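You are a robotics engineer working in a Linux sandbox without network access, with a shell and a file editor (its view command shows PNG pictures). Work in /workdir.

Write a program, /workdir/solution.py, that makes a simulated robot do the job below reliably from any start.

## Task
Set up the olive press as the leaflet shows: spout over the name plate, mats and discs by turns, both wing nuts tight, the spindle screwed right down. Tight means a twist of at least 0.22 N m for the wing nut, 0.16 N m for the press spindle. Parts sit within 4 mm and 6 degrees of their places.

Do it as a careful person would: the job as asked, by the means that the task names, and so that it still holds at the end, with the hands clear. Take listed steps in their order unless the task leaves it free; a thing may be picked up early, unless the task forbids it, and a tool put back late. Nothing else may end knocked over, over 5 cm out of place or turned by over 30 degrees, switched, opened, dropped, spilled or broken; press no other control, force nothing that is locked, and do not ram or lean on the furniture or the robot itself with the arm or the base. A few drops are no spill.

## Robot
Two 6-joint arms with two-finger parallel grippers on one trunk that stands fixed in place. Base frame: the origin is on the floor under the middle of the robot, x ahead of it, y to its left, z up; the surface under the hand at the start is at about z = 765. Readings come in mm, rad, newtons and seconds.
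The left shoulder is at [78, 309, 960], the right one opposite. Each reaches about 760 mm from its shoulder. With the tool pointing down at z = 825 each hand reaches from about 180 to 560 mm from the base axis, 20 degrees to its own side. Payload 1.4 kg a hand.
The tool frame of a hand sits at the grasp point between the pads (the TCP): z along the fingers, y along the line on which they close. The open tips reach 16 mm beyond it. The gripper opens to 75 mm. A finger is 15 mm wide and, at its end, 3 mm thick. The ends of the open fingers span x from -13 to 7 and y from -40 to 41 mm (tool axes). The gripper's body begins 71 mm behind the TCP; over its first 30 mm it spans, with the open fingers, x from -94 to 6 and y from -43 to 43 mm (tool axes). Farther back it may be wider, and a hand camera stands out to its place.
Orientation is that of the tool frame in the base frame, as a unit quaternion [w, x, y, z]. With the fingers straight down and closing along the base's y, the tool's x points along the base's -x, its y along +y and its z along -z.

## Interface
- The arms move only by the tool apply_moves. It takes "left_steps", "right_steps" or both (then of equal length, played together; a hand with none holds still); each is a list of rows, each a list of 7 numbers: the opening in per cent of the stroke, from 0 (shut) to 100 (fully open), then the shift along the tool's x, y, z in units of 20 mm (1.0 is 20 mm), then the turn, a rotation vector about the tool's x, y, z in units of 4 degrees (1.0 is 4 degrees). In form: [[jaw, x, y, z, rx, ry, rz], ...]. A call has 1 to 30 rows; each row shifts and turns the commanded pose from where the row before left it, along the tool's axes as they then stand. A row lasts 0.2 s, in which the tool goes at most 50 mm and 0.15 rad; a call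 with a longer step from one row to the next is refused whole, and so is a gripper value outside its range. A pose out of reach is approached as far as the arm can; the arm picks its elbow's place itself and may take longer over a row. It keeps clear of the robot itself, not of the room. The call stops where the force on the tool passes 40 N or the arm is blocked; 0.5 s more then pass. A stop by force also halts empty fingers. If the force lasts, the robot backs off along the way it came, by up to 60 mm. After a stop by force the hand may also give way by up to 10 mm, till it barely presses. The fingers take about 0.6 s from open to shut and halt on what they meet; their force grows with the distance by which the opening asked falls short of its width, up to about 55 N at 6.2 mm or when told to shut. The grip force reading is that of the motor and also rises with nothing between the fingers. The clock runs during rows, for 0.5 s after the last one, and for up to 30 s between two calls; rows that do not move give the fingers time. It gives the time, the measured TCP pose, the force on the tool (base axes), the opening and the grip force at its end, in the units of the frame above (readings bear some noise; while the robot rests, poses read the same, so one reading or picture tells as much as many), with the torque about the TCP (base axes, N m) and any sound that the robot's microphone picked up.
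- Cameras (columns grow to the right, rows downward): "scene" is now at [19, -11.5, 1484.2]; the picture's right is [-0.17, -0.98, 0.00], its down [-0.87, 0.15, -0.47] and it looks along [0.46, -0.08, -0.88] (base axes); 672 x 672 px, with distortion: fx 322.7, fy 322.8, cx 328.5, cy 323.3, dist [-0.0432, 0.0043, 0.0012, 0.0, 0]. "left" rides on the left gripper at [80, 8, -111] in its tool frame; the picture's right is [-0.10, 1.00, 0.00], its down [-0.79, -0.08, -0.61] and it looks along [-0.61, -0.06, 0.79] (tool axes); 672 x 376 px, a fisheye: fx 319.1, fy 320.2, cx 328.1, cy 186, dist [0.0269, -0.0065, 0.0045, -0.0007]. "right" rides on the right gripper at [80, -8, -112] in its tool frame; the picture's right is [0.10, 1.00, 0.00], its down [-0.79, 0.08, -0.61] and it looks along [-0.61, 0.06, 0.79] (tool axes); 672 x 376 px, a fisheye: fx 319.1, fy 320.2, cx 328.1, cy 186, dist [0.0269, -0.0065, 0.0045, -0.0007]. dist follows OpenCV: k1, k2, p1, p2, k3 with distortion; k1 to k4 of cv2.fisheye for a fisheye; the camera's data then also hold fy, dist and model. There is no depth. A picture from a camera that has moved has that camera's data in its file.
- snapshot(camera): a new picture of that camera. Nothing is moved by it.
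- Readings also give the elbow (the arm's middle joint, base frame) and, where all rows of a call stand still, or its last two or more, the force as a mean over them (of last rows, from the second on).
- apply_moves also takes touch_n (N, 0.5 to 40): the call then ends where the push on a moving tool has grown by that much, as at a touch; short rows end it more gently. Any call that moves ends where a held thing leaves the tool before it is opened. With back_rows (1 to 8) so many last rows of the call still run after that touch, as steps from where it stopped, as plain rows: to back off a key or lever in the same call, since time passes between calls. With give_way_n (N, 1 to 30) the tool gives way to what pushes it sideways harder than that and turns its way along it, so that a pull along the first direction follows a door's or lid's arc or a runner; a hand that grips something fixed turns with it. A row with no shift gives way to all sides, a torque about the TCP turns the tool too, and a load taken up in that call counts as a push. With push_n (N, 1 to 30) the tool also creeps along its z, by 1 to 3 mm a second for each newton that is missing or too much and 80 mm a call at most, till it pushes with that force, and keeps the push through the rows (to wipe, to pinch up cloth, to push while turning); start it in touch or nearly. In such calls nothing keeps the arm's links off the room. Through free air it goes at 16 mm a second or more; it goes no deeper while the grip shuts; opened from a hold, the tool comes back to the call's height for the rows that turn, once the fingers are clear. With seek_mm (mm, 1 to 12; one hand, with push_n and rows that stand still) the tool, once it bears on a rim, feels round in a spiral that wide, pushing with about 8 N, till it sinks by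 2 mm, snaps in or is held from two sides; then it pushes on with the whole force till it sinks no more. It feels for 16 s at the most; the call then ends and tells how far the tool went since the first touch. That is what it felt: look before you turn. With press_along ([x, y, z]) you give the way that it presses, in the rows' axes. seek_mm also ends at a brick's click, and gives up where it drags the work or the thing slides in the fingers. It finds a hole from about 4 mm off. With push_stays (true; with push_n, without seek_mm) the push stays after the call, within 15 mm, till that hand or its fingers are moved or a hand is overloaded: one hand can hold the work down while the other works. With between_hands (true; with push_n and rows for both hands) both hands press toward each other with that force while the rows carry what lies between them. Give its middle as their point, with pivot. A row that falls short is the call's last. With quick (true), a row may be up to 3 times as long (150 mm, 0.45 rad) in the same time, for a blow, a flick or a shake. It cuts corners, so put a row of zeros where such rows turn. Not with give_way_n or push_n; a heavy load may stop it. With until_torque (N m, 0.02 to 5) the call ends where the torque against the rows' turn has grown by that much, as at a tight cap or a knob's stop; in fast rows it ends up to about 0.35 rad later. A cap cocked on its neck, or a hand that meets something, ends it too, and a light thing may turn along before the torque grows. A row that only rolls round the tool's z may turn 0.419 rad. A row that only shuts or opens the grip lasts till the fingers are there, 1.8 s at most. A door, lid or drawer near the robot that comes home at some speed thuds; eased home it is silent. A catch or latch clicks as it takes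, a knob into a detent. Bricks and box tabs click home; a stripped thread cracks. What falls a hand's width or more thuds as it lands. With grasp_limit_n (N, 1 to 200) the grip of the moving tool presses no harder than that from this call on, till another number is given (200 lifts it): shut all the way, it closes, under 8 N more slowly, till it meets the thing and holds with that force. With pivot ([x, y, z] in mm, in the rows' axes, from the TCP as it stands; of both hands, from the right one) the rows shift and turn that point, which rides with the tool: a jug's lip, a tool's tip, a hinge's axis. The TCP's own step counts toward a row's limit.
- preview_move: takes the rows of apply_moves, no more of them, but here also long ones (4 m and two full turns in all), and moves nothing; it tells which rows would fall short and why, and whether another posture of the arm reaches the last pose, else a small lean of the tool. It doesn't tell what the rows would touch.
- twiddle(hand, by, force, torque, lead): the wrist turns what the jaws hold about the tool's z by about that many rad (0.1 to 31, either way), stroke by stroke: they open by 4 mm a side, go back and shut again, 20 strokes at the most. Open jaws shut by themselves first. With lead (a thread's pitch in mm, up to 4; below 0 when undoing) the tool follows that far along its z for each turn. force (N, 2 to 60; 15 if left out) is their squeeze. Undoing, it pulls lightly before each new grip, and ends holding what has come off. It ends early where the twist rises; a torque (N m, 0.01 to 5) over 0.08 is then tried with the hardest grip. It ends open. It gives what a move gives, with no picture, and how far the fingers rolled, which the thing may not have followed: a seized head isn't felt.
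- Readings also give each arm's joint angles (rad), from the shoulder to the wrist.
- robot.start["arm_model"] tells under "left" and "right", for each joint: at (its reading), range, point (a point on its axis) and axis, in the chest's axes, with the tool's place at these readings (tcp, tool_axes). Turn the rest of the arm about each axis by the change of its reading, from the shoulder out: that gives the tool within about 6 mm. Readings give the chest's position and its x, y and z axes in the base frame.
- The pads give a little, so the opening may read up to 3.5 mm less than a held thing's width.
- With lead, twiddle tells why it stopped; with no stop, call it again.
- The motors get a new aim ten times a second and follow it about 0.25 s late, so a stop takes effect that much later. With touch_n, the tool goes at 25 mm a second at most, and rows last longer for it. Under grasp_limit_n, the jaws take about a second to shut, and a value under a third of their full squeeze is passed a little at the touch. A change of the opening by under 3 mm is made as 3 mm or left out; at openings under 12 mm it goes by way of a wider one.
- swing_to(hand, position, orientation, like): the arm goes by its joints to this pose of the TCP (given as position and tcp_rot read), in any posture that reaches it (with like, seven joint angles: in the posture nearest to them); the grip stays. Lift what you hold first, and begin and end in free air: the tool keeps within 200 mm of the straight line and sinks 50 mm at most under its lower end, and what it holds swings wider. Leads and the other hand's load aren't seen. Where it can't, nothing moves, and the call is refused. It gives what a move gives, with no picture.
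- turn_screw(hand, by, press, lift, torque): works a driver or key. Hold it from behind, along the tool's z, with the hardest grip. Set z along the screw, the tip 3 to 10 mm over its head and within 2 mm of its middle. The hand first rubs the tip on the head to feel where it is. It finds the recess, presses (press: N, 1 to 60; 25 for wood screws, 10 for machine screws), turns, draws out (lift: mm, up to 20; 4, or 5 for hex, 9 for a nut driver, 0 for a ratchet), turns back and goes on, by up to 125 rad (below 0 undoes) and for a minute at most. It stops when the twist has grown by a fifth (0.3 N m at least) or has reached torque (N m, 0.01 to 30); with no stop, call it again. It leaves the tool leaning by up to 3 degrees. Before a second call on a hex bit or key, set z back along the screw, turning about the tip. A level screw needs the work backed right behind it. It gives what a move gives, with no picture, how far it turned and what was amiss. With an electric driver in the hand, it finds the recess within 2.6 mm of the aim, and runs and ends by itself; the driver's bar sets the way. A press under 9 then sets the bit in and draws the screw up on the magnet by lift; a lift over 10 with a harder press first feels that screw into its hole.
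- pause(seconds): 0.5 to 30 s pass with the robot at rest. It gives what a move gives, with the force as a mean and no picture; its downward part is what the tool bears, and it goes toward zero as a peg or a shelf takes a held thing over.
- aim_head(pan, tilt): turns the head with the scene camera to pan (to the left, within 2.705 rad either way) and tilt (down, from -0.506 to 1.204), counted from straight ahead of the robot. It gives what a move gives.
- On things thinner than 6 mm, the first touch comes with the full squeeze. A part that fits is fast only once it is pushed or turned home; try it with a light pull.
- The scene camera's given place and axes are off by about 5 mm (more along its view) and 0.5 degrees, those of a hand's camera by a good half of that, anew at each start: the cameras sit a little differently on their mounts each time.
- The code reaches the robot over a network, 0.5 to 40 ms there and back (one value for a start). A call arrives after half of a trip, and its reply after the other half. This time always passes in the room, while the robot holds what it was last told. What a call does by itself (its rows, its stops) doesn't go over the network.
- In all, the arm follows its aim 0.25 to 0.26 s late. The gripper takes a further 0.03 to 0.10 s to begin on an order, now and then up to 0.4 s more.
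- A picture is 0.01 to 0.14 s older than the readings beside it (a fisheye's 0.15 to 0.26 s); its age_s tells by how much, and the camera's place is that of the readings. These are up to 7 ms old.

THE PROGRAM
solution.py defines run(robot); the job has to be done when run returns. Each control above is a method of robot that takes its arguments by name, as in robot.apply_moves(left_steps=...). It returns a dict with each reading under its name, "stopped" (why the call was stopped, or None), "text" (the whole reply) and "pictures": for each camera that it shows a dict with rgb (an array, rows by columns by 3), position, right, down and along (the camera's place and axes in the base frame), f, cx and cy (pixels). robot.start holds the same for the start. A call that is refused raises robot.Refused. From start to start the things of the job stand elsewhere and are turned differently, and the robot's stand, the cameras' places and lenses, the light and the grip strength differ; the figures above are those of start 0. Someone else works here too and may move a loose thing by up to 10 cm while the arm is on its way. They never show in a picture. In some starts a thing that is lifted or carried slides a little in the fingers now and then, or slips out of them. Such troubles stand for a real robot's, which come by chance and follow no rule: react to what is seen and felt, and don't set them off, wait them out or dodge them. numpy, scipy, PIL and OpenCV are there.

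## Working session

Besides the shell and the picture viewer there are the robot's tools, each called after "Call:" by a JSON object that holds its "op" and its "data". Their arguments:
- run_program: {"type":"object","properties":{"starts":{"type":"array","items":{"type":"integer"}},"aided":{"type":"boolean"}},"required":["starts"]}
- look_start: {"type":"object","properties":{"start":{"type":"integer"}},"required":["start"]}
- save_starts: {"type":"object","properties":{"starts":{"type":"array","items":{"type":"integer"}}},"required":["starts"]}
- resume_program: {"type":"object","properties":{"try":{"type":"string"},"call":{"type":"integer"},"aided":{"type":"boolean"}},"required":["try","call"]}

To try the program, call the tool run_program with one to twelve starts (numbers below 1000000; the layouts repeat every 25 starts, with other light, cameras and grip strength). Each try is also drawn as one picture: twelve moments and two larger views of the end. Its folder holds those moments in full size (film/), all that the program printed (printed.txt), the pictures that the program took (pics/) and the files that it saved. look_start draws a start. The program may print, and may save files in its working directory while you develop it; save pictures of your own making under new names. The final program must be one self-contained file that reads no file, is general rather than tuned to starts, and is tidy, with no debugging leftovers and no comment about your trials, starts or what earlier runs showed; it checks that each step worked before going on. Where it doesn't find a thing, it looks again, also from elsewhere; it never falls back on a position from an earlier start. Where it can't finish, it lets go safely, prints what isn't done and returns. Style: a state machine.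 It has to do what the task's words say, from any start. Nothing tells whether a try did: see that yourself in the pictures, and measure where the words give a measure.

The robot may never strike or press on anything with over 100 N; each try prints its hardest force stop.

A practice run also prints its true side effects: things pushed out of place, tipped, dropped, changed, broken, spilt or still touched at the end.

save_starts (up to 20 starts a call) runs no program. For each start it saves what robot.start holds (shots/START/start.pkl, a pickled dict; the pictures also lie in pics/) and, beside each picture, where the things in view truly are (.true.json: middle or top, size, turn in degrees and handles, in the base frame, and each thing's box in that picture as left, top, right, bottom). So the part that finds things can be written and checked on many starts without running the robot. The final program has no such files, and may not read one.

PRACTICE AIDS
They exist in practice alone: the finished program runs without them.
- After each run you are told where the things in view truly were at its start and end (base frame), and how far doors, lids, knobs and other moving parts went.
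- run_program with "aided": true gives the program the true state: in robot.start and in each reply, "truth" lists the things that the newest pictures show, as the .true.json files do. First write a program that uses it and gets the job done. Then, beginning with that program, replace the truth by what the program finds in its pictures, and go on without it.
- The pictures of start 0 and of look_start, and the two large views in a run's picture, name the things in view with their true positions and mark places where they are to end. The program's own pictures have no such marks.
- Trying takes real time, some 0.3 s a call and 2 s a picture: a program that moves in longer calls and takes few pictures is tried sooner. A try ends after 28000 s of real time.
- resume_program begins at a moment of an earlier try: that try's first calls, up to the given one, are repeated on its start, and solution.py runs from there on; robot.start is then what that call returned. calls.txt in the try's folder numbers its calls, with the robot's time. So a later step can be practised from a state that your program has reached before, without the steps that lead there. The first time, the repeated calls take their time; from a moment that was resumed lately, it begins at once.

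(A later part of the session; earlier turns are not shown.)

```bash
cd /workdir && cat src/10_geom.py src/27_handling.py src/35_hand.py src/50_world.py
```

```text
import collections
import contextlib
import copy
import functools
import itertools

import cv2
import numpy as np
from scipy.linalg import block_diag
from scipy.spatial import ConvexHull, Delaunay
from scipy.spatial.transform import Rotation

UP = np.array([0.0, 0.0, 1.0])
DOWN_POSE = np.diag([-1.0, 1.0, -1.0])
PAD = (1.0, 0.0, 7.0)


class Setback(Exception):
    """A step did not work; the state machine looks again and goes on from what it sees."""


class Interrupted(Setback):
    """A move ended early."""


def unit(v):
    v = np.asarray(v, float)
    return v / (np.linalg.norm(v, axis=-1, keepdims=True) + 1e-12)


def rot(vec):
    return cv2.Rodrigues(np.array(vec, float))[0]


def rotvec(R):
    return Rotation.from_matrix(R).as_rotvec()


def rot_z(a):
    return rot([0.0, 0.0, a])


def pose(R=None, p=(0.0, 0.0, 0.0)):
    T = np.eye(4)
    if R is not None:
        T[:3, :3] = R
    T[:3, 3] = p
    return T


def inv(T):
    return pose(T[:3, :3].T, -T[:3, :3].T @ T[:3, 3])


def apply(T, pts):
    return np.asarray(pts, float) @ T[:3, :3].T + T[:3, 3]


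def moved(T, shift):
    return pose(p=shift) @ T


def raised(T, dz):
    return moved(T, dz * UP)


def turned(angle, p=(0.0, 0.0, 0.0)):
    return pose(rot_z(angle), p)


def yaw_of(T):
    return np.arctan2(T[1, 0] - T[0, 1], T[0, 0] + T[1, 1])


def tilt_of(T):
    return np.degrees(np.arccos(np.clip(T[2, 2], -1, 1)))


def level(T):
    return turned(yaw_of(T), T[:3, 3])


def headings(first, last, step, rest=np.eye(4)):
    return np.array([turned(np.radians(a)) @ rest for a in np.arange(first, last, step)])


def grasp(centre, heading, pitch, lean=0.0, pad=PAD):
    """The tool's pose with this point of its pads at the centre and its fingers pitched toward the heading."""
    R = rot_z(np.radians(heading)) @ rot([np.radians(lean), 0, 0]) @ rot([0, -np.radians(pitch), 0]) @ DOWN_POSE
    return pose(R, np.array(centre, float) - R @ pad)


def nudged(T, x):
    """The pose shifted by x[:3] and turned about its own origin by x[3:], in the room's axes."""
    return pose(rot(x[3:]) @ T[:3, :3], T[:3, 3] + x[:3])


def difference(A, B):
    """The x for which nudged(B, x) is A."""
    return np.r_[A[:3, 3] - B[:3, 3], rotvec(A[:3, :3] @ B[:3, :3].T)]


def spread(shift, rise, tilt, turn):
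    """The covariance of a pose, from mm sideways and upward and degrees of tilt and turn."""
    return np.diag(np.r_[shift, shift, rise, np.radians([tilt, tilt, turn])] ** 2)


def wrap(a, period=2 * np.pi):
    return (a + period / 2) % period - period / 2


# ------------------------------------------------------------------ kinematics

UPPER, FORE, FORE_RISE, WRIST_LINK = 264.0, 252.24, np.arctan2(60.0, 245.0), 74.0
WRIST_IN_TOOL = np.array([-44.0, 0.0, -166.3])
LIMITS = np.array([[-2.58, 2.58], [-1.535, 2.059], [0.035, 3.054], [-1.535, 1.535], [-1.535, 1.535], [-2.059, 2.059]])


def shoulder(hand):
    return np.array([60.0, 300.0 if hand == "left" else -300.0, 960.0])


def joints_for(hand, T):
    """Joint angles (yaw, shoulder, elbow, pitch, sway, roll) and the spare reach in mm, for one pose or many."""
    wx, wy, wz = np.moveaxis(T[..., :3, :3] @ WRIST_IN_TOOL + T[..., :3, 3] - shoulder(hand), -1, 0)
    yaw = np.arctan2(wy, wx)
    c, s = np.cos(yaw)[..., None], np.sin(yaw)[..., None]
    ahead, aside = c * T[..., 0, :3] + s * T[..., 1, :3], c * T[..., 1, :3] - s * T[..., 0, :3]
    lean = np.arctan2(ahead[..., 2], -T[..., 2, 2])
    sway, roll = np.arcsin(np.clip(aside[..., 2], -1, 1)), np.arctan2(-aside[..., 0], aside[..., 1])
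    r, h = np.hypot(wx, wy) - 20.0 - WRIST_LINK * np.sin(lean), wz + WRIST_LINK * np.cos(lean)
    d, rise = np.hypot(r, h), np.arctan2(h, r)
    a = np.arccos(np.clip((UPPER ** 2 + d * d - FORE ** 2) / (2 * UPPER * d), -1, 1))
    b = np.arccos(np.clip((FORE ** 2 + d * d - UPPER ** 2) / (2 * FORE * d), -1, 1))
    lift, elbow = np.pi / 2 - rise - a, FORE_RISE + a + b
    return np.stack([yaw, lift, elbow, np.pi - lean - lift - elbow, sway, roll], -1), UPPER + FORE - d


def ease_of(q, spare):
    """How far postures are from the arm's limits, in mm of reach or degrees; below zero too near them."""
    margin = np.degrees(np.minimum(q - LIMITS[:, 0], LIMITS[:, 1] - q).min(-1)) - 3.0
    return np.minimum(np.minimum(spare - 4.0, margin), np.degrees(q[..., 1] + 0.75))


def arm_frames(hand, q):
    """The tool's pose for these joint angles, and each joint's point and axis."""
    R = rot_z(q[0])
    side = R[:, 1]
    p0 = shoulder(hand)
    p1 = p0 + 20.0 * R[:, 0]
    p2 = p1 + R @ [UPPER * np.sin(q[1]), 0.0, UPPER * np.cos(q[1])]
    rise = FORE_RISE - q[1] - q[2] + np.pi / 2
    p3 = p2 + R @ [FORE * np.cos(rise), 0.0, FORE * np.sin(rise)]
    R = R @ rot([0.0, q[1] + q[2] + q[3] - np.pi, 0.0])
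    wrist = p3 - WRIST_LINK * R[:, 2]
    sway_axis = R[:, 0]
    R = R @ rot([q[4], 0.0, 0.0])
    roll_axis = R[:, 2]
    R = R @ rot_z(q[5]) @ DOWN_POSE
    points = np.array([p0, p1, p2, p3, wrist, wrist])
    axes = np.array([UP, side, side, side, sway_axis, roll_axis])
    return pose(R, wrist - R @ WRIST_IN_TOOL), points, axes


def jacobian(hand, q, at):
    _, points, axes = arm_frames(hand, q)
    return np.vstack([np.cross(axes, at - points).T, axes.T])


# ------------------------------------------------------------------ how each part lies and is held

Grip = collections.namedtuple("Grip", "T width cost firm", defaults=(0.0, False))
Rest = collections.namedtuple("Rest", "T evidence period step steady", defaults=(1, 1, True))
Part = collections.namedtuple("Part", "weight squeeze tint turns rests grips twist", defaults=(0,))
Thread = collections.namedtuple("Thread", "lead length torque grips")
Step = collections.namedtuple("Step", "name y z onto mouth drop", defaults=(0.0,))

ROUND, TWOFOLD = headings(0, 360, 10), headings(0, 360, 180)
SHALLOW = ((PAD, 0.0), ((1.0, 0.0, 9.5), 2.0), ((4.0, 0.0, 10.5), 4.0))
# Colours beside the felt's, as logarithms of red over green and green over blue, and how far each may be off.
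STEEL, WOOD, STRAW, BRASS = (-0.01, -0.05, 0.13, 0.17), (0.22, 0.27, 0.15, 0.22), (0.15, 0.25, 0.13, 0.17), (0.26, 0.7, 0.18, 0.32)


def tipped(about_x, about_y, middle):
    """The turn of a part about a point of its axis, in degrees."""
    return raised(pose(rot(np.radians([about_x, about_y, 0]))) @ pose(p=-middle * UP), middle)


def lying(about_x, about_y, middle, height):
    return raised(tipped(about_x, about_y, middle), height - middle)


def round_grips(width, heights, ways=(0,)):
    return [Grip(grasp((0, 0, z), heading, pitch), width, 0.5 * abs(z - heights[0]) + 0.05 * pitch)
            for z in heights for heading in ways for pitch in range(0, 51, 5)]


def pin_grips():
    return [Grip(grasp((0, 0, 52), 0, pitch, pad=pad), 12, cost + 0.04 * pitch)
            for pitch in range(20, 101, 5) for pad, cost in SHALLOW]


def block_grips():
    return round_grips(55.5, (14,)) + [Grip(grasp((0, 0, 12), 0, pitch), 55.5, 3) for pitch in range(60, 360, 10)]


def beam_grips():
    return [Grip(tipped(0, face, 10) @ grasp((0, y, z), 90, pitch), width, cost + (y / 45) ** 2 + 0.02 * abs(pitch - 20))
            for face, z, width, cost in ((0, 12, 32, 0), (90, 14, 20, 2), (180, 12, 32, 0), (270, 14, 20, 2))
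            for y in range(-80, 81, 20) for pitch in range(-30, 81, 10)]


def nut_grips(pitches, ends_cost):
    return [Grip(grasp((0, 0, z), heading, pitch), width, cost + 0.05 * abs(pitch), firm) for pitch in pitches
            for z, heading, width, cost, firm in ((12, 22.5, 19.5, 0, True), (12, -22.5, 19.5, 0, True), (16.5, 90, 41, ends_cost, False))]


def fallen_nut_grips():
    return [Grip(grasp((0, 0, 15), 90, pitch, pad=pad), 41, 8 + cost) for pitch in range(60, 301, 10) for pad, cost in SHALLOW]


def handle_grips():
    hub = [Grip(grasp((0, 0, 53), heading, pitch), 24, 0.1 * abs(heading) + 0.04 * abs(pitch), True)
           for heading in (0, 15, -15) for pitch in range(-10, 56, 5)]
    return hub + [Grip(grasp((x, 0, HANDLE_Z), 0, pitch, lean, (-1, 0, 8.5)), 10, 2 + 0.02 * abs(pitch) + 0.02 * abs(lean))
                  for x in (23.5, -23.5) for pitch in range(-20, 51, 10) for lean in range(-60, 61, 15)]


def shaft_grips():
    return [Grip(grasp((0, 0, z), 90, pitch, pad=(0, 0, 8)), 15, 2 + 0.03 * abs(abs(pitch) - 90))
            for pitch, z in ((70, 16), (80, 18), (90, 20), (100, 22), (110, 24), (120, 25), (-70, 29), (-80, 30), (-90, 31), (-100, 29))]


UPRIGHT = np.eye(4)
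PARTS = dict(
    pan=Part(1.8, 40, STEEL, UPRIGHT[None], [Rest(UPRIGHT, 22, 360, 30)], round_grips(58, (17, 18.5), range(0, 360, 15)), 24),
    mat=Part(0.25, 25, STRAW, ROUND, [Rest(UPRIGHT, 10)], round_grips(59, (9.5, 11, 12.5))),
    spindle=Part(1.2, 45, STEEL, TWOFOLD, [Rest(UPRIGHT, 10, 180, 10, False), Rest(lying(91, 0, 50, 12.3), 10, 360, 10)],
                 handle_grips() + shaft_grips(), 20),
    nut=Part(0.3, 25, BRASS, TWOFOLD, [Rest(UPRIGHT, 4, 180, 15), Rest(lying(95, 0, 6, 9.5), 6, 360, 15)],
             nut_grips(range(-10, 51, 5), 8) + fallen_nut_grips(), 48),
    block=Part(0.6, 30, WOOD, ROUND, [Rest(UPRIGHT, 10), Rest(tipped(0, 180, 13), 11), Rest(lying(0, 90, 13, 27.5), 14, 360, 15)],
               block_grips()),
    beam=Part(1.0, 50, WOOD, TWOFOLD,
              [Rest(UPRIGHT, 16, 180, 5), Rest(lying(0, 90, 10, 16), 16, 360, 5), Rest(tipped(0, 180, 10), 16, 180, 5)], beam_grips()),
    disc=Part(1.0, 30, STEEL, ROUND, [Rest(UPRIGHT, 11)], round_grips(59, (5, 7, 8, 9, 10, 11))),
    pin=Part(0.5, 50, STEEL, np.vstack([ROUND, ROUND @ tipped(180, 0, PIN_LENGTH / 2)]),
             [Rest(UPRIGHT, 12, steady=False), Rest(lying(0, 90, PIN_LENGTH / 2, 6), 20, 180, 10)], pin_grips()))
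THREADS = dict(nut=Thread(1.5, 9.0, 0.62, nut_grips(range(20, 56, 5), 0)), spindle=Thread(4.0, 25.0, 0.52, handle_grips()))

# The leaflet's order: each part's seat over the base, the thing that it goes onto, the height of that one's mouth,
# and how far over its seat the part is let go.
STEPS = (Step("pan", 0, 32.4, "base", 38), Step("pin", 0, 35.9, "pan", PAN_PLATFORM),
         Step("mat", 0, 46.4, "pin", PIN_LENGTH, 2), Step("disc", 0, 59.4, "pin", PIN_LENGTH, 6),
         Step("mat", 0, 64.4, "pin", PIN_LENGTH, 2), Step("disc", 0, 77.4, "pin", PIN_LENGTH, 6),
         Step("mat", 0, 82.4, "pin", PIN_LENGTH, 2), Step("block", 0, 95.4, "pin", PIN_LENGTH),
         Step("beam", 0, POST_SHOULDER, "base", POST_TOP), Step("nut", POST_Y, 161, "base", POST_TOP),
         Step("nut", -POST_Y, 161, "base", POST_TOP), Step("spindle", 0, 146.5, "beam", 20))


# ------------------------------------------------------------------ the gripper

STROKE = 75.0
FINGER = (((7, -6), (0, 3), 13.5), ((7, -34), (0, 8.5), -16.0), ((7.5, -65), (2, 23.5), -54.0), ((7, -70), (3, 24), -72.0))


def finger_corners(opening):
    """The corners of the convex pieces of both fingers, in the tool's frame."""
    pieces = []
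    for side in (1, -1):
        cuts = [[(x, side * (opening / 2 + y), z) for x in xs for y in ys] for xs, ys, z in FINGER]
        pieces += [np.array(a + b) for a, b in zip(cuts, cuts[1:])]
    return pieces


def block_corners(xs, ys, zs):
    return np.array([(x, y, z) for x in xs for y in ys for z in zs], float)


class Hull:
    """The whole hand at one opening, as convex pieces."""

    def __init__(self, opening):
        ring = [(29 * np.cos(a) - 44, 29 * np.sin(a)) for a in np.arange(8) * np.pi / 4]
        pieces = finger_corners(opening) + [
            block_corners((6, -94), (-43, 43), (-63, -90)), block_corners((72, 106), (-22, 22), (-104, -140)),
            block_corners((-20, 80), (-12, 12), (-110, -128)), np.array([(x, y, z) for x, y in ring for z in (-86, -196)])]
        for side in (1, -1):
            pieces.append(np.array([(x, side * (opening / 2 + y), z) for x, z, ys in (
                (-47, -32, (2, 5)), (-47, -72, (2, 23)), (-94, -57, (2, 16)), (-94, -72, (2, 16))) for y in ys]))
        self.pieces, self.corners = pieces, np.unique(np.vstack(pieces), axis=0)
        planes = [np.unique(ConvexHull(p).equations.round(4), axis=0) for p in pieces]
        self.planes, self.firsts = np.vstack(planes), np.cumsum([0] + [len(p) for p in planes[:-1]])

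    def distance(self, pts):
        return np.maximum.reduceat(self.planes[:, :3] @ pts.T + self.planes[:, 3:], self.firsts).min(0)


hull_at = functools.lru_cache(None)(Hull)


def bulk(*boxes):
    s = Shape(20.0)
    for lo, hi in boxes:
        s.box(lo, hi)
        s.box_edges(lo, hi)
    return s


HAND_BULK = bulk(((-34, -47, -30), (8, 47, 14)), ((-94, -62, -90), (8, 62, -30)), ((-75, -32, -240), (106, 32, -90)))
FOREARM_BULK = bulk(((-45, -45, -40), (45, 45, FORE + 40)))


def finger_edges():
    s = Shape()
    g = STROKE / 2
    for side in (1, -1):
        s.spacing = 3.0
        s.line((6.76, side * (g + 2.8), 10), (6.27, side * (g + 8.13), -16), (0, side, 0), hint=DARK, **PAINTED)
        s.line((6.27, side * (g + 8.84), -16), (7.49, side * (g + 23.17), -54), (0, side, 0), hint=DARK, **PAINTED)
        s.line((-9.71, side * g, 10), (-46.78, side * (g + 2.08), -32), (-1, 0, 1), hint=DARK, **PAINTED)
        s.spacing = 0.6
        s.line((5.76, side * (g - 0.3), 13.32), (6.76, side * (g + 1), 13.32), UP, hint=DARK, crease=6.0, **PAINTED)
    return s


def camera_mount(picture, tool):
    """The hand camera's true pose on the tool, from a picture of the open fingers."""
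    view = View(picture)
    view.T = inv(tool) @ view.T
    cov = block_diag(spread(2.5, 2.5, 0.25, 0.25), spread(1e-4, 1e-4, 1e-5, 1e-5))
    fit(view, [Body("fingers", finger_edges(), np.eye(4))], cov, reaches=(20, 12, 12, 6, 4, 3, 2, 2))
    return view.T


# ------------------------------------------------------------------ what is known of the room

def about(point, origin, cov):
    """The covariance of a pose at origin whose turns, as given in cov, are about another point."""
    L = np.eye(6)
    L[:3, 3:] = np.cross(np.eye(3), np.subtract(origin, point)).T
    return L @ cov @ L.T


def slippage(grip, size):
    """The covariance of a thing's slip between the pads."""
    return about((1, 0, 7), grip[:3, 3], np.diag(np.r_[1, 0.3, 1, np.radians([0.7, 2, 1.2])] ** 2) * size ** 2)


class World:
    """One Kalman filter over the arms' errors and the poses of the things on the table."""

    def __init__(self, arms):
        self.arms, self.members, self.cov = list(arms), [], np.zeros((0, 0))
        for arm in arms:
            cov, H = np.diag(ERROR_SPREAD ** 2), arm.slope(np.eye(4))[:3]
            self.add(arm, cov - cov @ H.T @ np.linalg.solve(H @ cov @ H.T + 25 * np.eye(3), H @ cov))

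    @property
    def bodies(self):
        return [m for m, _ in self.members if isinstance(m, Body)]

    def named(self, *names):
        return [b for b in self.bodies if b.name in names]

    def others(self, *bodies):
        return [b for b in self.bodies if b not in bodies]

    def rows(self, member):
        first = 0
        for m, size in self.members:
            if m is member:
                return np.arange(first, first + size)
            first += size
        return np.zeros(0, int)

    def add(self, member, cov):
        self.remove(member)
        self.members.append((member, len(cov)))
        self.cov = block_diag(self.cov, cov)

    def add_all(self, bodies, cov):
        self.members += [(body, 6) for body in bodies]
        self.cov = block_diag(self.cov, cov)

    def remove(self, member):
        rows = self.rows(member)
        self.cov = np.delete(np.delete(self.cov, rows, 0), rows, 1)
        self.members = [entry for entry in self.members if entry[0] is not member]

    def loosen(self, member, cov):
        rows = self.rows(member)
        self.cov[np.ix_(rows, rows)] += cov

    def attach(self, body, arm, grip, cov):
        body.holder, body.local, arm.held = arm, grip, body
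        self.add(body, cov)

    def detach(self, arm, cov):
        body, T = arm.held, arm.held.T
        body.holder, body.local, arm.held, arm.weight = None, T, None, 0.0
        self.add(body, cov)

    def forget_rest(self, arm):
        """Lets the posture's share of the arm's errors fade as the arm travels."""
        kept, arm.travel = np.exp(-0.02 - arm.travel / 1.0), 0.0
        rows = self.rows(arm)[REST]
        arm.errors[REST] *= kept
        self.cov[rows] *= kept
        self.cov[:, rows] *= kept
        self.cov[rows, rows] += (1 - kept ** 2) * ERROR_SPREAD[REST] ** 2

    def absorb(self, arm, view, bodies, widely=False):
        """Corrects the arm's errors and the poses by those of the bodies that the picture confirms."""
        view.T = arm.T @ arm.mount
        outline = Outline(view, bodies, self.others(*bodies))
        bodies = [b for b, amount in zip(bodies, np.bincount(outline.owner, outline.weight, len(bodies))) if amount > 6]
        while bodies:
            H = np.zeros((6 + 6 * len(bodies), len(self.cov)))
            H[:6, self.rows(arm)] = arm.slope(arm.mount)
            for i, body in enumerate(bodies):
                H[6 * i + 6:6 * i + 12, self.rows(body)] = np.kron(np.eye(2), body.holder.T[:3, :3]) if body.holder else np.eye(6)
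                if body.holder:
                    H[6 * i + 6:6 * i + 12, self.rows(body.holder)] = body.holder.slope(body.local)
            before = H @ self.cov @ H.T + block_diag(spread(0.25, 0.25, 0.08, 0.08), *[spread(0.2, 0.2, 0.12, 0.12)] * len(bodies))
            blur = max(np.sqrt(np.trace(before[3:6, 3:6])) * view.focal[0], 1.5 * np.sqrt(np.diag(before)[6:].max()))
            means, others = [m.T for m in (view, *bodies)], self.others(*bodies)
            if widely:
                reaches, copies = (4, 3, 2), [b.copy(snap(view, b, np.linalg.inv(np.linalg.inv(before)[6:, 6:]), others)) for b in bodies]
            else:
                reaches, copies = [r for r in (40, 24, 14, 8) if r < 4 * blur] + [5, 3, 2], [b.copy() for b in bodies]
            share, amount, after = fit(view, copies, before, others, reaches, means)
            view.seen.update(zip(bodies, zip(share, amount)))
            if share.min() > CONFIRMED:
                change = np.concatenate([difference(m.T, T) for m, T in zip((view, *copies), means)])
                gain = np.linalg.solve(before, H @ self.cov).T
                self.cov -= gain @ (before - after) @ gain.T
                self.cov = (self.cov + self.cov.T) / 2
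                for member, _ in self.members:
                    member.shift(gain[self.rows(member)] @ change)
            view.T = arm.T @ arm.mount
            bodies = [b for b, s in zip(bodies, share) if share.min() <= CONFIRMED < s]

    def look(self, arm, doubtful=(), poses=()):
        """Takes a picture and learns from it. Doubtful bodies are sought widely, the first from the likeliest of some poses."""
        self.forget_rest(arm)
        view = arm.view()
        for other in self.arms:
            for corners in hull_at(round(other.opening)).pieces if other is not arm else ():
                view.cover(apply(other.T, corners))
        pitch = self.rows(arm)[3]
        if self.cov[pitch, pitch] > np.radians(1.0) ** 2:
            self.absorb(arm, view, self.named("tray", "base"))
        self.absorb(arm, view, self.others(*doubtful))
        if len(poses) > 1:
            doubtful[0].T = likeliest([view], [doubtful[0].copy(T) for T in poses], self.others(doubtful[0])).T
        for body in doubtful:
            self.absorb(arm, view, [body], widely=True)
        return view
```

```bash
cd /workdir && cat tools/b.py tmp/harness.py tools/lg.sh
```

```text
# b.py [final] [UNTIL=n] [SURVEY=1] [RUN call [state]] : build solution.py
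import sys,glob,pickle,base64
A=sys.argv[1:]; s=''.join(open(f).read() for f in sorted(glob.glob('/workdir/src/*.py')))
if 'final' not in A:
    s+=open('/workdir/tmp/harness.py').read()+''.join(a+'\n' for a in A if '=' in a); A=[a for a in A if '=' not in a]
    if A:
        d=sorted(glob.glob('/workdir/runs/*%s*/'%A[0]))[-1]; S=pickle.load(open(d+'states.pkl','rb')); k=[k for k in S if k[0]==int(A[1]) and (len(A)<3 or k[1]==A[2])][0]
        s+='RESUME=%r\nBLOB=%r\n'%(k,base64.b64encode(S[k]).decode()); print(d,k)
compile(s,'s','exec'); open('/workdir/solution.py','w').write(s)


# ===== DEV HARNESS =====
import pickle, time, traceback, io, base64, zlib, sys
np.set_printoptions(precision=1,suppress=True,linewidth=190)
U6=np.array([1,1,1,57.3,57.3,57.3])
NAMES={'press part tray':'tray','olive press base':'base','oil pan':'pan','centre pin':'pin','steel disc':'disc','filled olive mat':'mat','pressing block':'block','cross beam':'beam','wing nut':'nut','press spindle':'spindle'}
G_=globals()
class Rec:
    def __init__(s,r): s.r=r; s.start=r.start; s.Refused=r.Refused; s.log=[]; s.last=r.start; s.n=0; s.truth=None; s.trace=open('trace.txt','w',buffering=1)
    def apply_moves(s,**k):
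        s.n+=1; s.last=L=s.r.apply_moves(**k); h='left' if 'left_steps' in k else 'right'
        s.trace.write('%d %s %s rows%d %s pos%s open %.1f grip %.0f F%s tz %.2f\n'%(s.n,h[0],'<'.join(f.name for f in traceback.extract_stack()[-3:-8:-1] if f.name not in('follow','trace','w','run')),len(k[h+'_steps']),{a:b for a,b in k.items() if 'steps' not in a} or '',L[h+'_position'],L[h+'_opening'],L[h+'_gripper_force'],L[h+'_wrist_force'],L[h+'_ft_torque'][2]))
        if L['stopped']: print('  STOP',s.n,L['stopped'][:130])
        for l in L['text'].split('\n'):
            if 'sound' in l or 'heard' in l: print('  SOUND',s.n,l)
        return L
    def aim_head(s,**k): s.n+=1; return s.r.aim_head(**k)
    def snapshot(s,camera):
        r=s.r.snapshot(camera=camera); s.n+=1; s.truth=r.get('truth'); p=dict(r['pictures'][camera]); p['rgb']=cv2.imencode('.webp',np.asarray(p['rgb'],np.uint8),[cv2.IMWRITE_WEBP_QUALITY,101 if LOSSLESS else 95])[1]
        s.log.append(dict(pic=p,cam=camera,n=s.n,truth=s.truth)); return r
LOSSLESS=True
def table_():
    d={id(v):('g',k) for k,v in G_.items() if isinstance(v,(type,Shape)) and getattr(v,'__module__',None) in(Body.__module__,Grip.__module__)}
    d.update({id(v):('s',k) for k,v in SHAPES.items()}); d.update({id(v):('t',k) for k,v in enumerate(TRAYS)}); return d
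def freeze(job):
    tb=table_()
    class P(pickle.Pickler):
        def persistent_id(s,o): return ('r',0) if o is job.robot else ('n',0) if isinstance(o,View) else tb.get(id(o))
    f=io.BytesIO(); P(f).dump(job.__dict__); return zlib.compress(f.getvalue())
def thaw(blob,robot):
    class U(pickle.Unpickler):
        def persistent_load(s,i): return robot if i[0]=='r' else None if i[0]=='n' else {'g':G_,'s':SHAPES,'t':TRAYS}[i[0]][i[1]]
    job=Job.__new__(Job); job.__dict__.update(U(io.BytesIO(zlib.decompress(blob))).load()); return job
class Halt(BaseException): pass
def truth_of(R,b,base=None):
    T=[t for t in R.truth or [] if NAMES.get(t['name'])==b.name]
    if not T: return ''
    t=min(T,key=lambda t:np.linalg.norm(t['centre']-b.p)); return 'TRUE %s z%s y%d t%d'%(t['centre'][:2],t['foot_top_z'][0],t['yaw'],t['tilt'])
def at(b): return '%s y%.0f t%.1f'%(b.p,np.degrees(yaw_of(b.T)),tilt_of(b.T))
def instrument(R,states):
    t0=time.time()
    def wrap_(owner,name,after=None,before=None):
        f=getattr(owner,name) if owner else G_[name]
        def w(*a,**k):
            c=before(*a) if before else None
            r=f(*a,**k)
            if after: after(r,c,*a)
            return r
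        w.__name__=name
        setattr(owner,name,w) if owner else G_.__setitem__(name,w)
    for n in('survey','choose','locate','pick','carry','set_down','fit','inspect','screw','recover','finish'):
        def before(job,n=n):
            if not job.search: states[R.n,n]=freeze(job)
            if len(job.fitted)>=G_.get('UNTIL',99) or (G_.get('SURVEY') and n=='choose' and not job.search): raise Halt
            if n=='choose': return
            x=''
            if n in('pick','fit','set_down'):
                h=job.hold; T=job.part.T@h.turn@h.grip.T if n=='pick' else h.arm.T; z=T[:3,2]; x='%s w%d o%d p%.0f h%.0f'%(h.arm.hand,h.grip.width,h.opening,np.degrees(np.arccos(-z[2])),np.degrees(np.arctan2(z[1],z[0])))
            print('%d %ds %s %s %s'%(R.n,time.time()-t0,n.upper(),job.step.name if len(job.fitted)<12 else '',x))
        wrap_(Job,n,before=before)
    def looked(v,c,W,arm,*a):
        R.log[-1].update(T=v.T,tool=arm.T,free=np.packbits(v.free),bodies=[(b.name,b.T) for b in W.bodies],seen=[(b.name,*s) for b,s in v.seen.items()])
        b=R.job.part; f=lambda b:'%s %.2f/%d'%(b.name,*v.seen.get(b,(0,0)))
        bad=' LOW '+','.join(f(x) for x in v.seen if v.refutes(x,25)) if any(v.refutes(x,25) for x in v.seen) else ''
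        if len(R.job.fitted)<12 and R.job.step.onto=='pin' and v.seen.get(R.job.receiver): bad=' '+f(R.job.receiver)+' %s'%R.job.mouth[:2]+bad
        if b and b in W.bodies and c is not None: print('  [%d]%s %s d%s %s %s%s'%(len(R.log)-1,arm.hand[0],f(b),'%.1f/%.1f'%tuple(np.linalg.norm((difference(b.T,c)*U6).reshape(2,3),axis=1)),at(b),truth_of(R,b),bad))
        else: print('  [%d]%s'%(len(R.log)-1,arm.hand[0]),*[f(x) for x in W.named('tray','base')],bad)
    wrap_(World,'look',looked,lambda W,*a:R.job.part.T if R.job.part else None)
    wrap_(Search,'find',lambda r,c,S,k,n:[print('  found',b.name,at(b)) for b in S.world.bodies[c:]],lambda S,*a:len(S.world.bodies))
    wrap_(None,'close_on',lambda r,c,h,T,s:print('  closed %.1f miss %s'%(h.arm.opening,h.arm.miss(T))))
    wrap_(None,'lower_into',lambda r,c,arm,S,m:print('  lower',r,'mouth',m,'from',c,'to',arm.miss(S)),lambda arm,S,m:arm.miss(moved(S,m)))
    wrap_(Arm,'settle',lambda r,c,arm,T,*a:a and print('  settle',R.n-c,end=''),lambda *a:R.n)
    wrap_(None,'start_thread',lambda r,c,arm,*a:print('  thread',r,at(arm.held)))
    wrap_(None,'wind',lambda r,c,arm,ax,d,*a:print('  wind %s %.0f tz %.2f open %.1f'%(arm.hand[0],d,arm.torque[2],arm.opening)))
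def run(robot):
    R=Rec(robot); states={}; instrument(R,states); out=sys.stdout
    with open('log.txt','w',buffering=1) as f, contextlib.redirect_stdout(f):
        try:
            if 'BLOB' in G_:
                R.job=job=thaw(base64.b64decode(BLOB),R); R.n=RESUME[0]; job.view=job.world.arms[0].view() if 0 else View(VIEWPIC(robot)); first=[getattr(job,RESUME[1])]; sv=job.survey
                job.survey=lambda:(job.__dict__.pop('survey'),first[0])[1]
            else: R.job=job=Job(R)
            job.run()
        except Halt: pass
        except Exception: traceback.print_exc(file=f)
    pickle.dump(R.log,open('log.pkl','wb')); pickle.dump(states,open('states.pkl','wb'))
def VIEWPIC(robot): return dict(rgb=np.zeros((376,672,3)),f=319,cx=328,cy=186,model='fisheye',dist=[.027,0,0,0],right=[1,0,0],down=[0,1,0],along=[0,0,1],position=[0,0,0])
#!/bin/bash
# lg.sh RUN from to [grep]
d=$(ls -d /workdir/runs/*$1* | tail -1); sed -n "${2:-1},${3:-9999}p" $d/log.txt | grep -E "${4:-.}" | sed 's/  */ /g; s/\[ /[/g; s/ \]/]/g; s/\([0-9]\)\.\([] ]\)/\1\2/g; s/-0\([] ]\)/0\1/g; s/\.0\([], ]\)/\1/g; s/,//g; s/TRUE/T/' | cut -c1-${W:-150}
```

```bash
cd /workdir && cat src/25_parts.py | sed -n 1,187p
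```

```text
# ------------------------------------------------------------------ the press and its parts
# Sizes are in mm. Each origin lies in the middle of the part's foot, with z up as it is fitted.

TABLE = 765.0
FELT, PEDESTAL = 8.0, 20.0
BASE_TOP, POST_Y, POST_SHOULDER, POST_TOP = 32.5, 75.0, 132.0, 162.0
PAN_PLATFORM, PIN_LENGTH = 14.0, 72.0
HANDLE_Z = 52.5
PAINTED, UNSEEN = dict(span=0.0, rim=0.0), dict(rim=0.0, crease=0.0)


def tray_shape(pedestals=(), rails=(), **sockets):
    s = Shape(6.0)
    for out, reach, length in (((1, 0, 0), 120, 144), ((-1, 0, 0), 120, 144), ((0, 1, 0), 150, 114), ((0, -1, 0), 150, 114)):
        out = np.array(out, float)
        run = np.cross(UP, out) * length
        for r, z, normal, weight in ((reach - 0.4, 11.6, UP + out, 1.0), (reach - 5.2, 11.6, UP - out, 1.0),
                                     (reach - 0.4, 1.4, out - UP, 0.4), (reach - 5.3, 8.3, -out - UP, 0.4)):
            s.line(out * r + run + UP * z, out * r - run + UP * z, normal, hint=GREEN, crease=0.0, fillet=0.5, rim=weight)
        ends = [out * (reach - 5.5) - run * 1.03, out * (reach - 0.2) + run * 1.03 + 11.8 * UP]
        s.box(np.min(ends, 0), np.max(ends, 0))
    s.box((-119, -149, 0), (119, 149, FELT))
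    s.spacing = 4.0
    for at in pedestals:
        s.circle(18, PEDESTAL, (1, 1), at, **UNSEEN)
        s.tube(17.8, 0, PEDESTAL - 0.2, at)
        s.tube(4.5, 0, PEDESTAL + 4, at)
    for name, (at, r, top, bore) in sockets.items():
        s.sockets[name] = (*at, FELT)
        s.circle(r, top, (1, 1), at)
        s.circle(r, FELT, (1, -1), at, hint=YELLOW)
        s.circle(bore, top, (-1, 0), at, hint=LIGHT, **PAINTED)
        s.rod((*at, FELT + 1), (*at, top - 1), r)
        s.tube(r - 0.1, 0, top - 0.1, at, bore + 0.1)
    for x, y in rails:
        s.box_edges((x - 6, y - 20, FELT), (x + 6, y + 20, 16), **UNSEEN)
        s.box((x - 5.8, y - 19.8, 0), (x + 5.8, y + 19.8, 15.8))
    return s


def leaflet_shape():
    s = Shape(8.0)
    top = np.array([151.0, 0.0, 265.0])
    side = np.array([0.0, 210.0, 0.0])
    for a, b, out in ((-side, side, -top), (top - side, top + side, top), (side, top + side, side), (-side, top - side, -side)):
        s.line(a, b, out, hint=GREEN, **PAINTED)
    s.solids.append((pose(rot([0, np.arctan2(top[0], top[2]), 0]), top / 2 + [2, 0, 0]), np.array([1.5, 209, np.linalg.norm(top) / 2]), None))
    return s


def base_shape():
    s = Shape(4.0)
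    s.box_edges((-60, -105.1, 2.8), (60, 105.1, 32.7), fillet=6.4, hint=GREEN, crease=0.0)
    s.box((-58, -103, 5), (58, 103, 30.5))
    s.box((-53, -98, 5), (53, 98, 32.6))
    s.box((-60.2, -50, 8), (0, 50, 27))
    s.circle(39.3, 38, (-1, 1))
    s.circle(45, 38, (1, 1), rim=0.3, crease=0.3)
    s.tube(44.5, 30, 37.8, bore=39.6)
    plate = [(-60.2, -43.1, 9), (-60.2, 43.1, 9), (-60.2, 43.1, 26), (-60.2, -43.1, 26)]
    for i, out in enumerate(((0, 0, -1), (0, 1, 0), (0, 0, 1), (0, -1, 0))):
        s.line(plate[i], plate[(i + 1) % 4], out, hint=LIGHT, **PAINTED)
    s.spacing = 2.5
    for y in (-POST_Y, POST_Y):
        s.rod((0, y, 50), (0, y, 130), 7.05)
        s.rod((0, y, 134), (0, y, 160), 4.1, rim=0.6)
        s.circle(7.0, 131.5, (1, 1), (0, y))
        s.circle(3.85, POST_TOP, (1, 1), (0, y))
        s.tube(10, 30, 41, (0, y))
        s.tube(7, 30, 131.5, (0, y))
        s.tube(4.1, 131, POST_TOP, (0, y))
    return s


def pan_shape():
    s = Shape()
    s.circle(47.15, 20.4, (1, 1))
    s.circle(43.55, 20.4, (-1, 1))
    s.circle(30.1, 13.75, (1, 1))
    s.circle(7.0, 13.75, (-1, 1))
    s.rod((0, 0, 6), (0, 0, 20), 47.1)
    s.rod((-49, 0, 11.5), (-72, 0, 9.0), 3.1, rim=2.0)
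    s.tube(47, 4, 20.3, bore=43.7)
    s.tube(30, 0, 13.6, bore=7.2)
    s.tube(44, 0, 5)
    s.box((-76, -2, 8.5), (-47, 2, 12))
    return s


def pin_shape():
    s = Shape(2.0)
    s.rod((0, 0, 3), (0, 0, PIN_LENGTH - 3), 5.95)
    s.circle(4.3, PIN_LENGTH, (1, 1), rim=2.5)
    s.circle(4.3, 0, (1, -1), rim=2.5)
    s.tube(5.9, 3, PIN_LENGTH - 3)
    s.tube(4.2, 0, PIN_LENGTH)
    return s


def disc_shape():
    s = Shape()
    s.circle(28.55, 3.35, (1, 1), fillet=1.55, crease=0.5)
    s.circle(28.55, 1.55, (1, -1), fillet=1.55, crease=0.5)
    s.circle(6.45, 4.9, (-1, 1))
    s.tube(29.5, 0.3, 4.6, bore=6.7)
    return s


def mat_shape():
    s = Shape()
    s.circle(28.6, 10.8, (1, 1), fillet=1.15, crease=0.0)
    s.circle(28.6, 1.3, (1, -1), fillet=1.15, crease=0.0)
    s.circle(6.3, 12, (-1, 0), hint=LIGHT, **PAINTED)
    s.circle(20.9, 11.9, (-1, 0), hint=RED, **PAINTED)
    s.circle(24.5, 11.9, (1, 0), hint=RED, **PAINTED)
    s.tube(29.2, 0.5, 11.5, bore=6.6)
    return s


def block_shape():
    s = Shape()
    s.circle(27.7, 0.3, (1, -1))
    s.circle(27.8, 21.6, (0.92, 0.38), span=22.5)
    s.circle(24.8, 25.8, (0.38, 0.92), span=22.5, crease=0.3)
    s.rod((0, 0, 1), (0, 0, 21), 27.8)
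    s.circle(13.5, 26.1, (1, 0), hint=YELLOW, **PAINTED)
    s.circle(6.5, 0, (-1, 0), hint=LIGHT, crease=3.0, **PAINTED)
    s.tube(27.6, 0.5, 21.4, bore=6.6)
    s.tube(24.4, 20, 25.6)
    return s


def beam_shape():
    s = Shape(4.0)
    s.box_edges((-16, -97, 0), (16, 97, 20), fillet=0.45)
    s.edges[s.edges[:, 4] != 0, 14:16] = 0.4
    s.box((-15.7, -96.7, 0.3), (15.7, 96.7, 19.7))
    for y, r in ((-POST_Y, 5.0), (POST_Y, 5.0), (0.0, 7.9)):
        for z in (0, 20):
            s.circle(r, z, (-1, 0), (0, y), hint=LIGHT, crease=2.0, **PAINTED)
    s.circle(13.4, 20, (1, 0), **PAINTED)
    return s


def nut_shape():
    s = Shape(2.0)
    s.circle(10.45, 0, (1, -1), hint=YELLOW)
    s.circle(8.7, 11, (1, 1), hint=YELLOW, crease=0.0)
    s.circle(4.9, 11, (-1, 0), hint=YELLOW, **PAINTED)
    s.rod((0, 0, 0), (0, 0, 11), 10.45, 8.7, hint=YELLOW)
    s.tube(8.6, 0, 10.9, bore=5.0)
    s.tube(9.7, 0.2, 4, bore=5.0)
    wing = [(10.0, 2.8), (17.3, 9.8), (19.7, 15.3), (18.7, 20.6), (15.0, 21.2), (12.2, 19.2), (8.6, 11.5)]
    for side in (1, -1):
        for (x0, z0), (x1, z1) in zip(wing, wing[1:]):
            out = unit([side * (z1 - z0), 0, x0 - x1])
            for y in (1, -1):
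                s.line((side * x0, 1.3 * y, z0), (side * x1, 1.3 * y, z1), out + [0, y, 0], fillet=0.8, crease=0.0, hint=YELLOW)
            s.line((side * x1, -1.3, z1), (side * x1, 1.3, z1), (side * (x1 - 15), 0, z1 - 15), fillet=0.8, span=27.0, crease=0.0, hint=YELLOW)
        s.solids.append((pose(rot([np.pi / 2, 0, 0]), (side * 15.3, 0, 16.6)), np.array([4.7, 4.7, 1.9]), 0.0))
        s.box((side * 12 - 3, -1.9, 8), (side * 12 + 3, 1.9, 13))
    return s


def spindle_shape():
    s = Shape(2.0)
    for side in (1, -1):
        s.rod((side * 13, 0, HANDLE_Z), (side * 33, 0, HANDLE_Z), 5.05)
        s.ball((side * 38.9, 0, HANDLE_Z), 6.35, RED)
    s.rod((0, 0, 44), (0, 0, 58), 12.3)
    s.circle(9.5, 58, (1, 1), fillet=2.9)
    s.circle(12.3, 43, (1, -1))
    s.rod((0, 0, 5), (0, 0, 40), 7.7, rim=0.5)
    s.circle(5.0, 0, (1, -1))
    s.tube(11.5, 43.3, 60)
    s.tube(7.0, 4, 44)
    s.tube(4.8, 0.2, 5)
    s.solids.append((pose(rot([0, np.pi / 2, 0]), (0, 0, HANDLE_Z)), np.array([4.9, 4.9, 43.0]), 0.0))
    return s


TRAYS = (tray_shape([(65, -5), (65, 95), (-35, 5), (-35, 100)], pin=((70, -95), 14.8, 25.6, 7.15)),
         tray_shape([(-70, -5)], [(-45, -100), (45, -100)], spindle=((-60, 100), 16.4, 29.8, 9.0)))
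SHAPES = dict(tray=tray_shape(), leaflet=leaflet_shape(), base=base_shape(), pan=pan_shape(), pin=pin_shape(), disc=disc_shape(),
              mat=mat_shape(), block=block_shape(), beam=beam_shape(), nut=nut_shape(), spindle=spindle_shape())
```

```bash
cd /workdir && W=130 tools/lg.sh 021 1 9999 | tail -150 | head -70; tail -30 runs/021*/trace.txt | cut -c1-200
```

```text
254 614s FIT beam right w33 o49 p50 h89
 [56]r beam 0.49/67 d0.3/0.3 [505.4 -62.6 940] y-1 t0.3 T [508 -57] z940 y90 t1
 [57]l beam 0.72/77 d0.3/0.1 [505.2 -62.7 940.1] y-1 t0.4 T [508 -57] z940 y90 t1
 settle 4 lower True mouth [0 0 30] from [-0.7 -0.2 2.7] to [1.2 -0.7 1.9]
269 644s INSPECT beam 
 [58]l beam 0.59/117 d2.9/0.8 [507.8 -63.5 896.5] y0 t0.7 T [511 -59] z897 y90 t0
 [59]r beam 0.64/86 d0.4/0.4 [508 -63.9 896.5] y0 t0.5 T [511 -59] z897 y90 t0 LOW leaflet 0.09/61
271 646s PICK nut right w19 o35 p38 h-0
 [60]r nut 0.64/53 d0.6/1.5 [408.8 -320 772.5] y-21 t2 T [415 -316] z773 y-21 t0 LOW leaflet 0.12/31
 closed 18.8 miss [0.4 -0.3 1.1]
 [61]r nut 0.59/37 d0.6/0.9 [409.1 -319.8 797] y-21 t1.6 T [415 -316] z797 y-21 t0
281 663s CARRY nut 
283 672s FIT nut right w20 o36 p39 h62
 [62]r nut 0.34/38 d0.8/0.4 [507.4 9.5 936.2] y40 t0.1 T [511 14] z936 y39 t1 LOW leaflet 0.04/61
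 [63]l nut 0.50/13 d0.2/0 [507.4 9.6 936] y40 t0.1 T [511 14] z936 y39 t1
 settle 4 lower True mouth [0 0 1] from [0.1 2.3 5.9] to [-0.3 -0.4 -1.1]
 wind r 60 tz 0.03 open 18.8
 thread True [506.8 11.1 924.9] y-20 t0.4
298 749s INSPECT nut 
 [64]l nut 0.53/40 d1.1/1.7 [507.9 11 925] y-21 t0.2 T [511 15] z925 y-20 t0
 [65]r nut 0.55/55 d0.4/1.2 [507.8 10.7 925.1] y-20 t1.1 T [511 15] z925 y-20 t0
300 751s SCREW nut 
 [66]r nut 0.43/69 d0.3/6.6 [507.6 10.5 925.3] y-14 t0.9 T [511 15] z925 y-20 t0 LOW leaflet 0.16/59
 closed 40.5 miss [-1.1 0.8 0.5]
 wind r 96 tz 0.01 open 40.5
310 786s SCREW nut 
 [67]r nut 0.42/56 d0.4/6.6 [507.4 10.3 925] y64 t0.4 T [511 15] z925 y-115 t0 LOW leaflet 0.12/57
 closed 18.8 miss [-0.7 0.8 0.1]
 wind r 64 tz 0.03 open 18.8
320 818s SCREW nut 
 [68]l nut 0.54/49 d0.3/0.2 [507.4 10.2 924.7] y1 t0.2 T [511 15] z925 y-179 t0 LOW leaflet 0.20/98
 closed 18.8 miss [0.5 0.1 -1.4]
 wind l 121 tz 0.03 open 18.8
331 864s SCREW nut 
 [69]l nut 0.49/71 d0.3/0.7 [507.6 10.8 924.2] y-120 t0.3 T [511 15] z924 y61 t0 LOW leaflet 0.12/79
 closed 40.3 miss [0.6 0.2 1.1]
 wind l 70 tz 0.03 open 40.3
342 897s SCREW nut 
 [70]l nut 0.51/59 d0.5/0.9 [507.1 10.5 924.1] y-9 t0.3 T [511 15] z924 y-8 t0 LOW leaflet 0.18/86
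 closed 18.8 miss [-0.9 -0.7 0.1]
 wind l 111 tz 0.07 open 18.8
352 936s SCREW nut 
 [71]l nut 0.46/72 d0.3/0.2 [507.4 10.7 923.6] y-120 t0.2 T [511 15] z923 y-119 t0 LOW leaflet 0.12/80
 closed 40.3 miss [0.2 0.8 0.9]
 wind l 70 tz 0.08 open 40.3
362 967s SCREW nut 
 [72]l nut 0.50/58 d0.5/0.4 [507.2 10.4 923.4] y-9 t0.4 T [511 15] z923 y171 t0 LOW leaflet 0.16/85
 closed 18.8 miss [-0.8 0.2 -0.6]
 wind l 111 tz 0.05 open 18.8
375 1015s SCREW nut 
 [73]l nut 0.46/71 d0.4/1.7 [507.7 10.9 922.8] y-118 t0.3 T [511 15] z923 y61 t0 LOW leaflet 0.11/78
 closed 40.3 miss [-0.1 1.4 -0.6]
 wind l 72 tz 0.06 open 40.3
384 1045s SCREW nut 
 [74]l nut 0.52/59 d0.6/1.1 [507.1 10.6 922.7] y-11 t0.2 T [511 15] z922 y-11 t0 LOW leaflet 0.15/84
 closed 18.8 miss [-0.1 -0.3 0.8]
 wind l 109 tz 0.06 open 18.8
395 1086s SCREW nut 
 [75]l nut 0.47/71 d0.3/1 [507.5 10.8 922.2] y-119 t0.2 T [511 15] z922 y-119 t0 LOW leaflet 0.13/80
 closed 40.3 miss [0.2 1.5 -1]
 wind l 71 tz 0.01 open 40.3
407 1118s SCREW nut 
 [76]l nut 0.52/58 d0.5/0.5 [507.1 10.6 922] y-10 t0.2 T [511 15] z922 y170 t0
 closed 18.8 miss [0.2 0.2 0.2]
 wind l 110 tz 0.07 open 18.8
Setback with the nut: a pose is out of the left arm's reach.
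418 1155s RECOVER nut 
418 1155s SCREW nut 
 [77]l nut 0.48/72 d0.6/1.6 [507.7 11 921.2] y-121 t0.4 T [511 15] z921 y61 t0 LOW leaflet 0.13/78
 closed 40.3 miss [0 -0.4 0.2]
549 l line<settle rows10  pos[506.3, 12.2, 955.4] open 34.3 grip 0 F[-4.6, 4.0, -2.6] tz -0.02
550 l line<close_on rows11  pos[505.9, 11.4, 937.9] open 34.3 grip 0 F[0.1, 1.2, 0.3] tz 0.00
551 l set_jaws<close_on<screw rows1 {'grasp_limit_n': 22} pos[505.6, 11.9, 937.7] open 18.8 grip 20 F[1.4, -1.8, 1.7] tz 0.03
552 l wind<screw rows22 {'until_torque': 0.2} pos[512.6, 19.4, 935.9] open 18.8 grip 20 F[-6.8, 1.9, -0.5] tz 0.04
553 l let_go<screw rows4  pos[512.9, 19.1, 935.2] open 35.8 grip 0 F[0.9, -1.0, 0.3] tz 0.01
554 l set_jaws<screw rows1  pos[511.8, 19.3, 931.9] open 56.8 grip 0 F[1.6, -0.3, 0.2] tz -0.03
555 l travel<go<screw rows22  pos[506.8, 16.3, 980.1] open 56.8 grip 0 F[0.0, 0.7, -0.6] tz -0.04
557 l line<settle rows13  pos[507.3, 16.9, 958.0] open 56.8 grip 0 F[0.6, -1.2, 1.5] tz 0.01
558 l line<settle rows10  pos[506.2, 15.6, 959.0] open 56.8 grip 0 F[0.5, 0.2, 0.5] tz -0.01
559 l line<close_on rows11  pos[505.7, 15.7, 941.7] open 56.8 grip 0 F[-1.3, 1.1, 0.7] tz -0.04
560 l line<settle rows10  pos[506.6, 16.3, 940.8] open 56.8 grip 0 F[0.4, 0.2, 0.0] tz 0.02
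561 l set_jaws<close_on<screw rows1 {'grasp_limit_n': 22} pos[506.6, 16.2, 940.9] open 40.5 grip 18 F[-0.4, 0.1, 0.1] tz 0.02
562 l wind<screw rows15 {'until_torque': 0.2} pos[509.0, 18.3, 940.2] open 40.3 grip 18 F[-0.4, -0.4, 1.7] tz 0.02
563 l let_go<screw rows4  pos[508.5, 18.1, 939.5] open 57.3 grip 0 F[1.9, -0.6, 0.4] tz 0.00
564 l line<let_go<screw rows8  pos[509.1, 19.3, 977.5] open 57.3 grip 0 F[-0.3, 0.3, -1.2] tz -0.03
565 l set_jaws<screw rows1  pos[508.9, 19.1, 979.1] open 29.3 grip 0 F[-0.2, -0.4, -0.2] tz 0.00
566 l travel<go<screw rows17  pos[506.9, 15.6, 976.7] open 29.3 grip 0 F[-1.1, 0.7, -0.9] tz -0.04
568 l line<settle rows13  pos[505.0, 11.7, 953.7] open 29.3 grip 0 F[-1.0, 2.1, -0.7] tz -0.03
569 l line<settle rows10  pos[506.8, 13.2, 956.4] open 29.3 grip 0 F[-0.3, 1.1, -0.2] tz 0.00
570 l line<close_on rows11  pos[506.3, 13.5, 936.7] open 29.3 grip 0 F[4.0, -4.5, 0.8] tz 0.01
571 l line<settle rows10  pos[505.4, 11.2, 937.6] open 29.3 grip 0 F[-0.2, 0.6, 0.3] tz -0.01
572 l set_jaws<close_on<screw rows1 {'grasp_limit_n': 22} pos[505.5, 12.2, 936.4] open 18.8 grip 21 F[-0.8, 0.0, -0.7] tz 0.07
573 l wind<screw rows30 {'until_torque': 0.2} pos[505.3, 12.6, 936.1] open 18.8 grip 20 F[-1.2, 2.5, -0.1] tz -0.02
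574 l set_jaws<tighten<screw rows1 {'grasp_limit_n': 200} pos[505.6, 13.1, 936.4] open 18.3 grip 56 F[-1.3, -0.2, -0.3] tz 0.05
575 l wind<tighten rows4  pos[505.9, 13.9, 936.4] open 18.3 grip 56 F[0.7, -2.1, 1.7] tz 0.27
576 l wind<tighten rows4  pos[505.9, 14.3, 936.3] open 18.5 grip 56 F[-2.2, -0.7, 0.1] tz 0.46
577 l wind<tighten rows2  pos[505.9, 14.4, 936.3] open 18.5 grip 56 F[0.1, -2.4, 1.1] tz 0.44
578 l wind<tighten rows2  pos[506.0, 14.8, 936.5] open 18.6 grip 56 F[0.7, -4.6, 1.6] tz 0.64
579 l let_go<screw rows4  pos[505.9, 16.0, 936.4] open 27.6 grip 0 F[-1.1, -0.1, -0.4] tz 0.04
580 l line<let_go<screw rows8  pos[506.6, 15.3, 975.6] open 27.6 grip 0 F[0.2, -0.6, -0.4] tz -0.01
```

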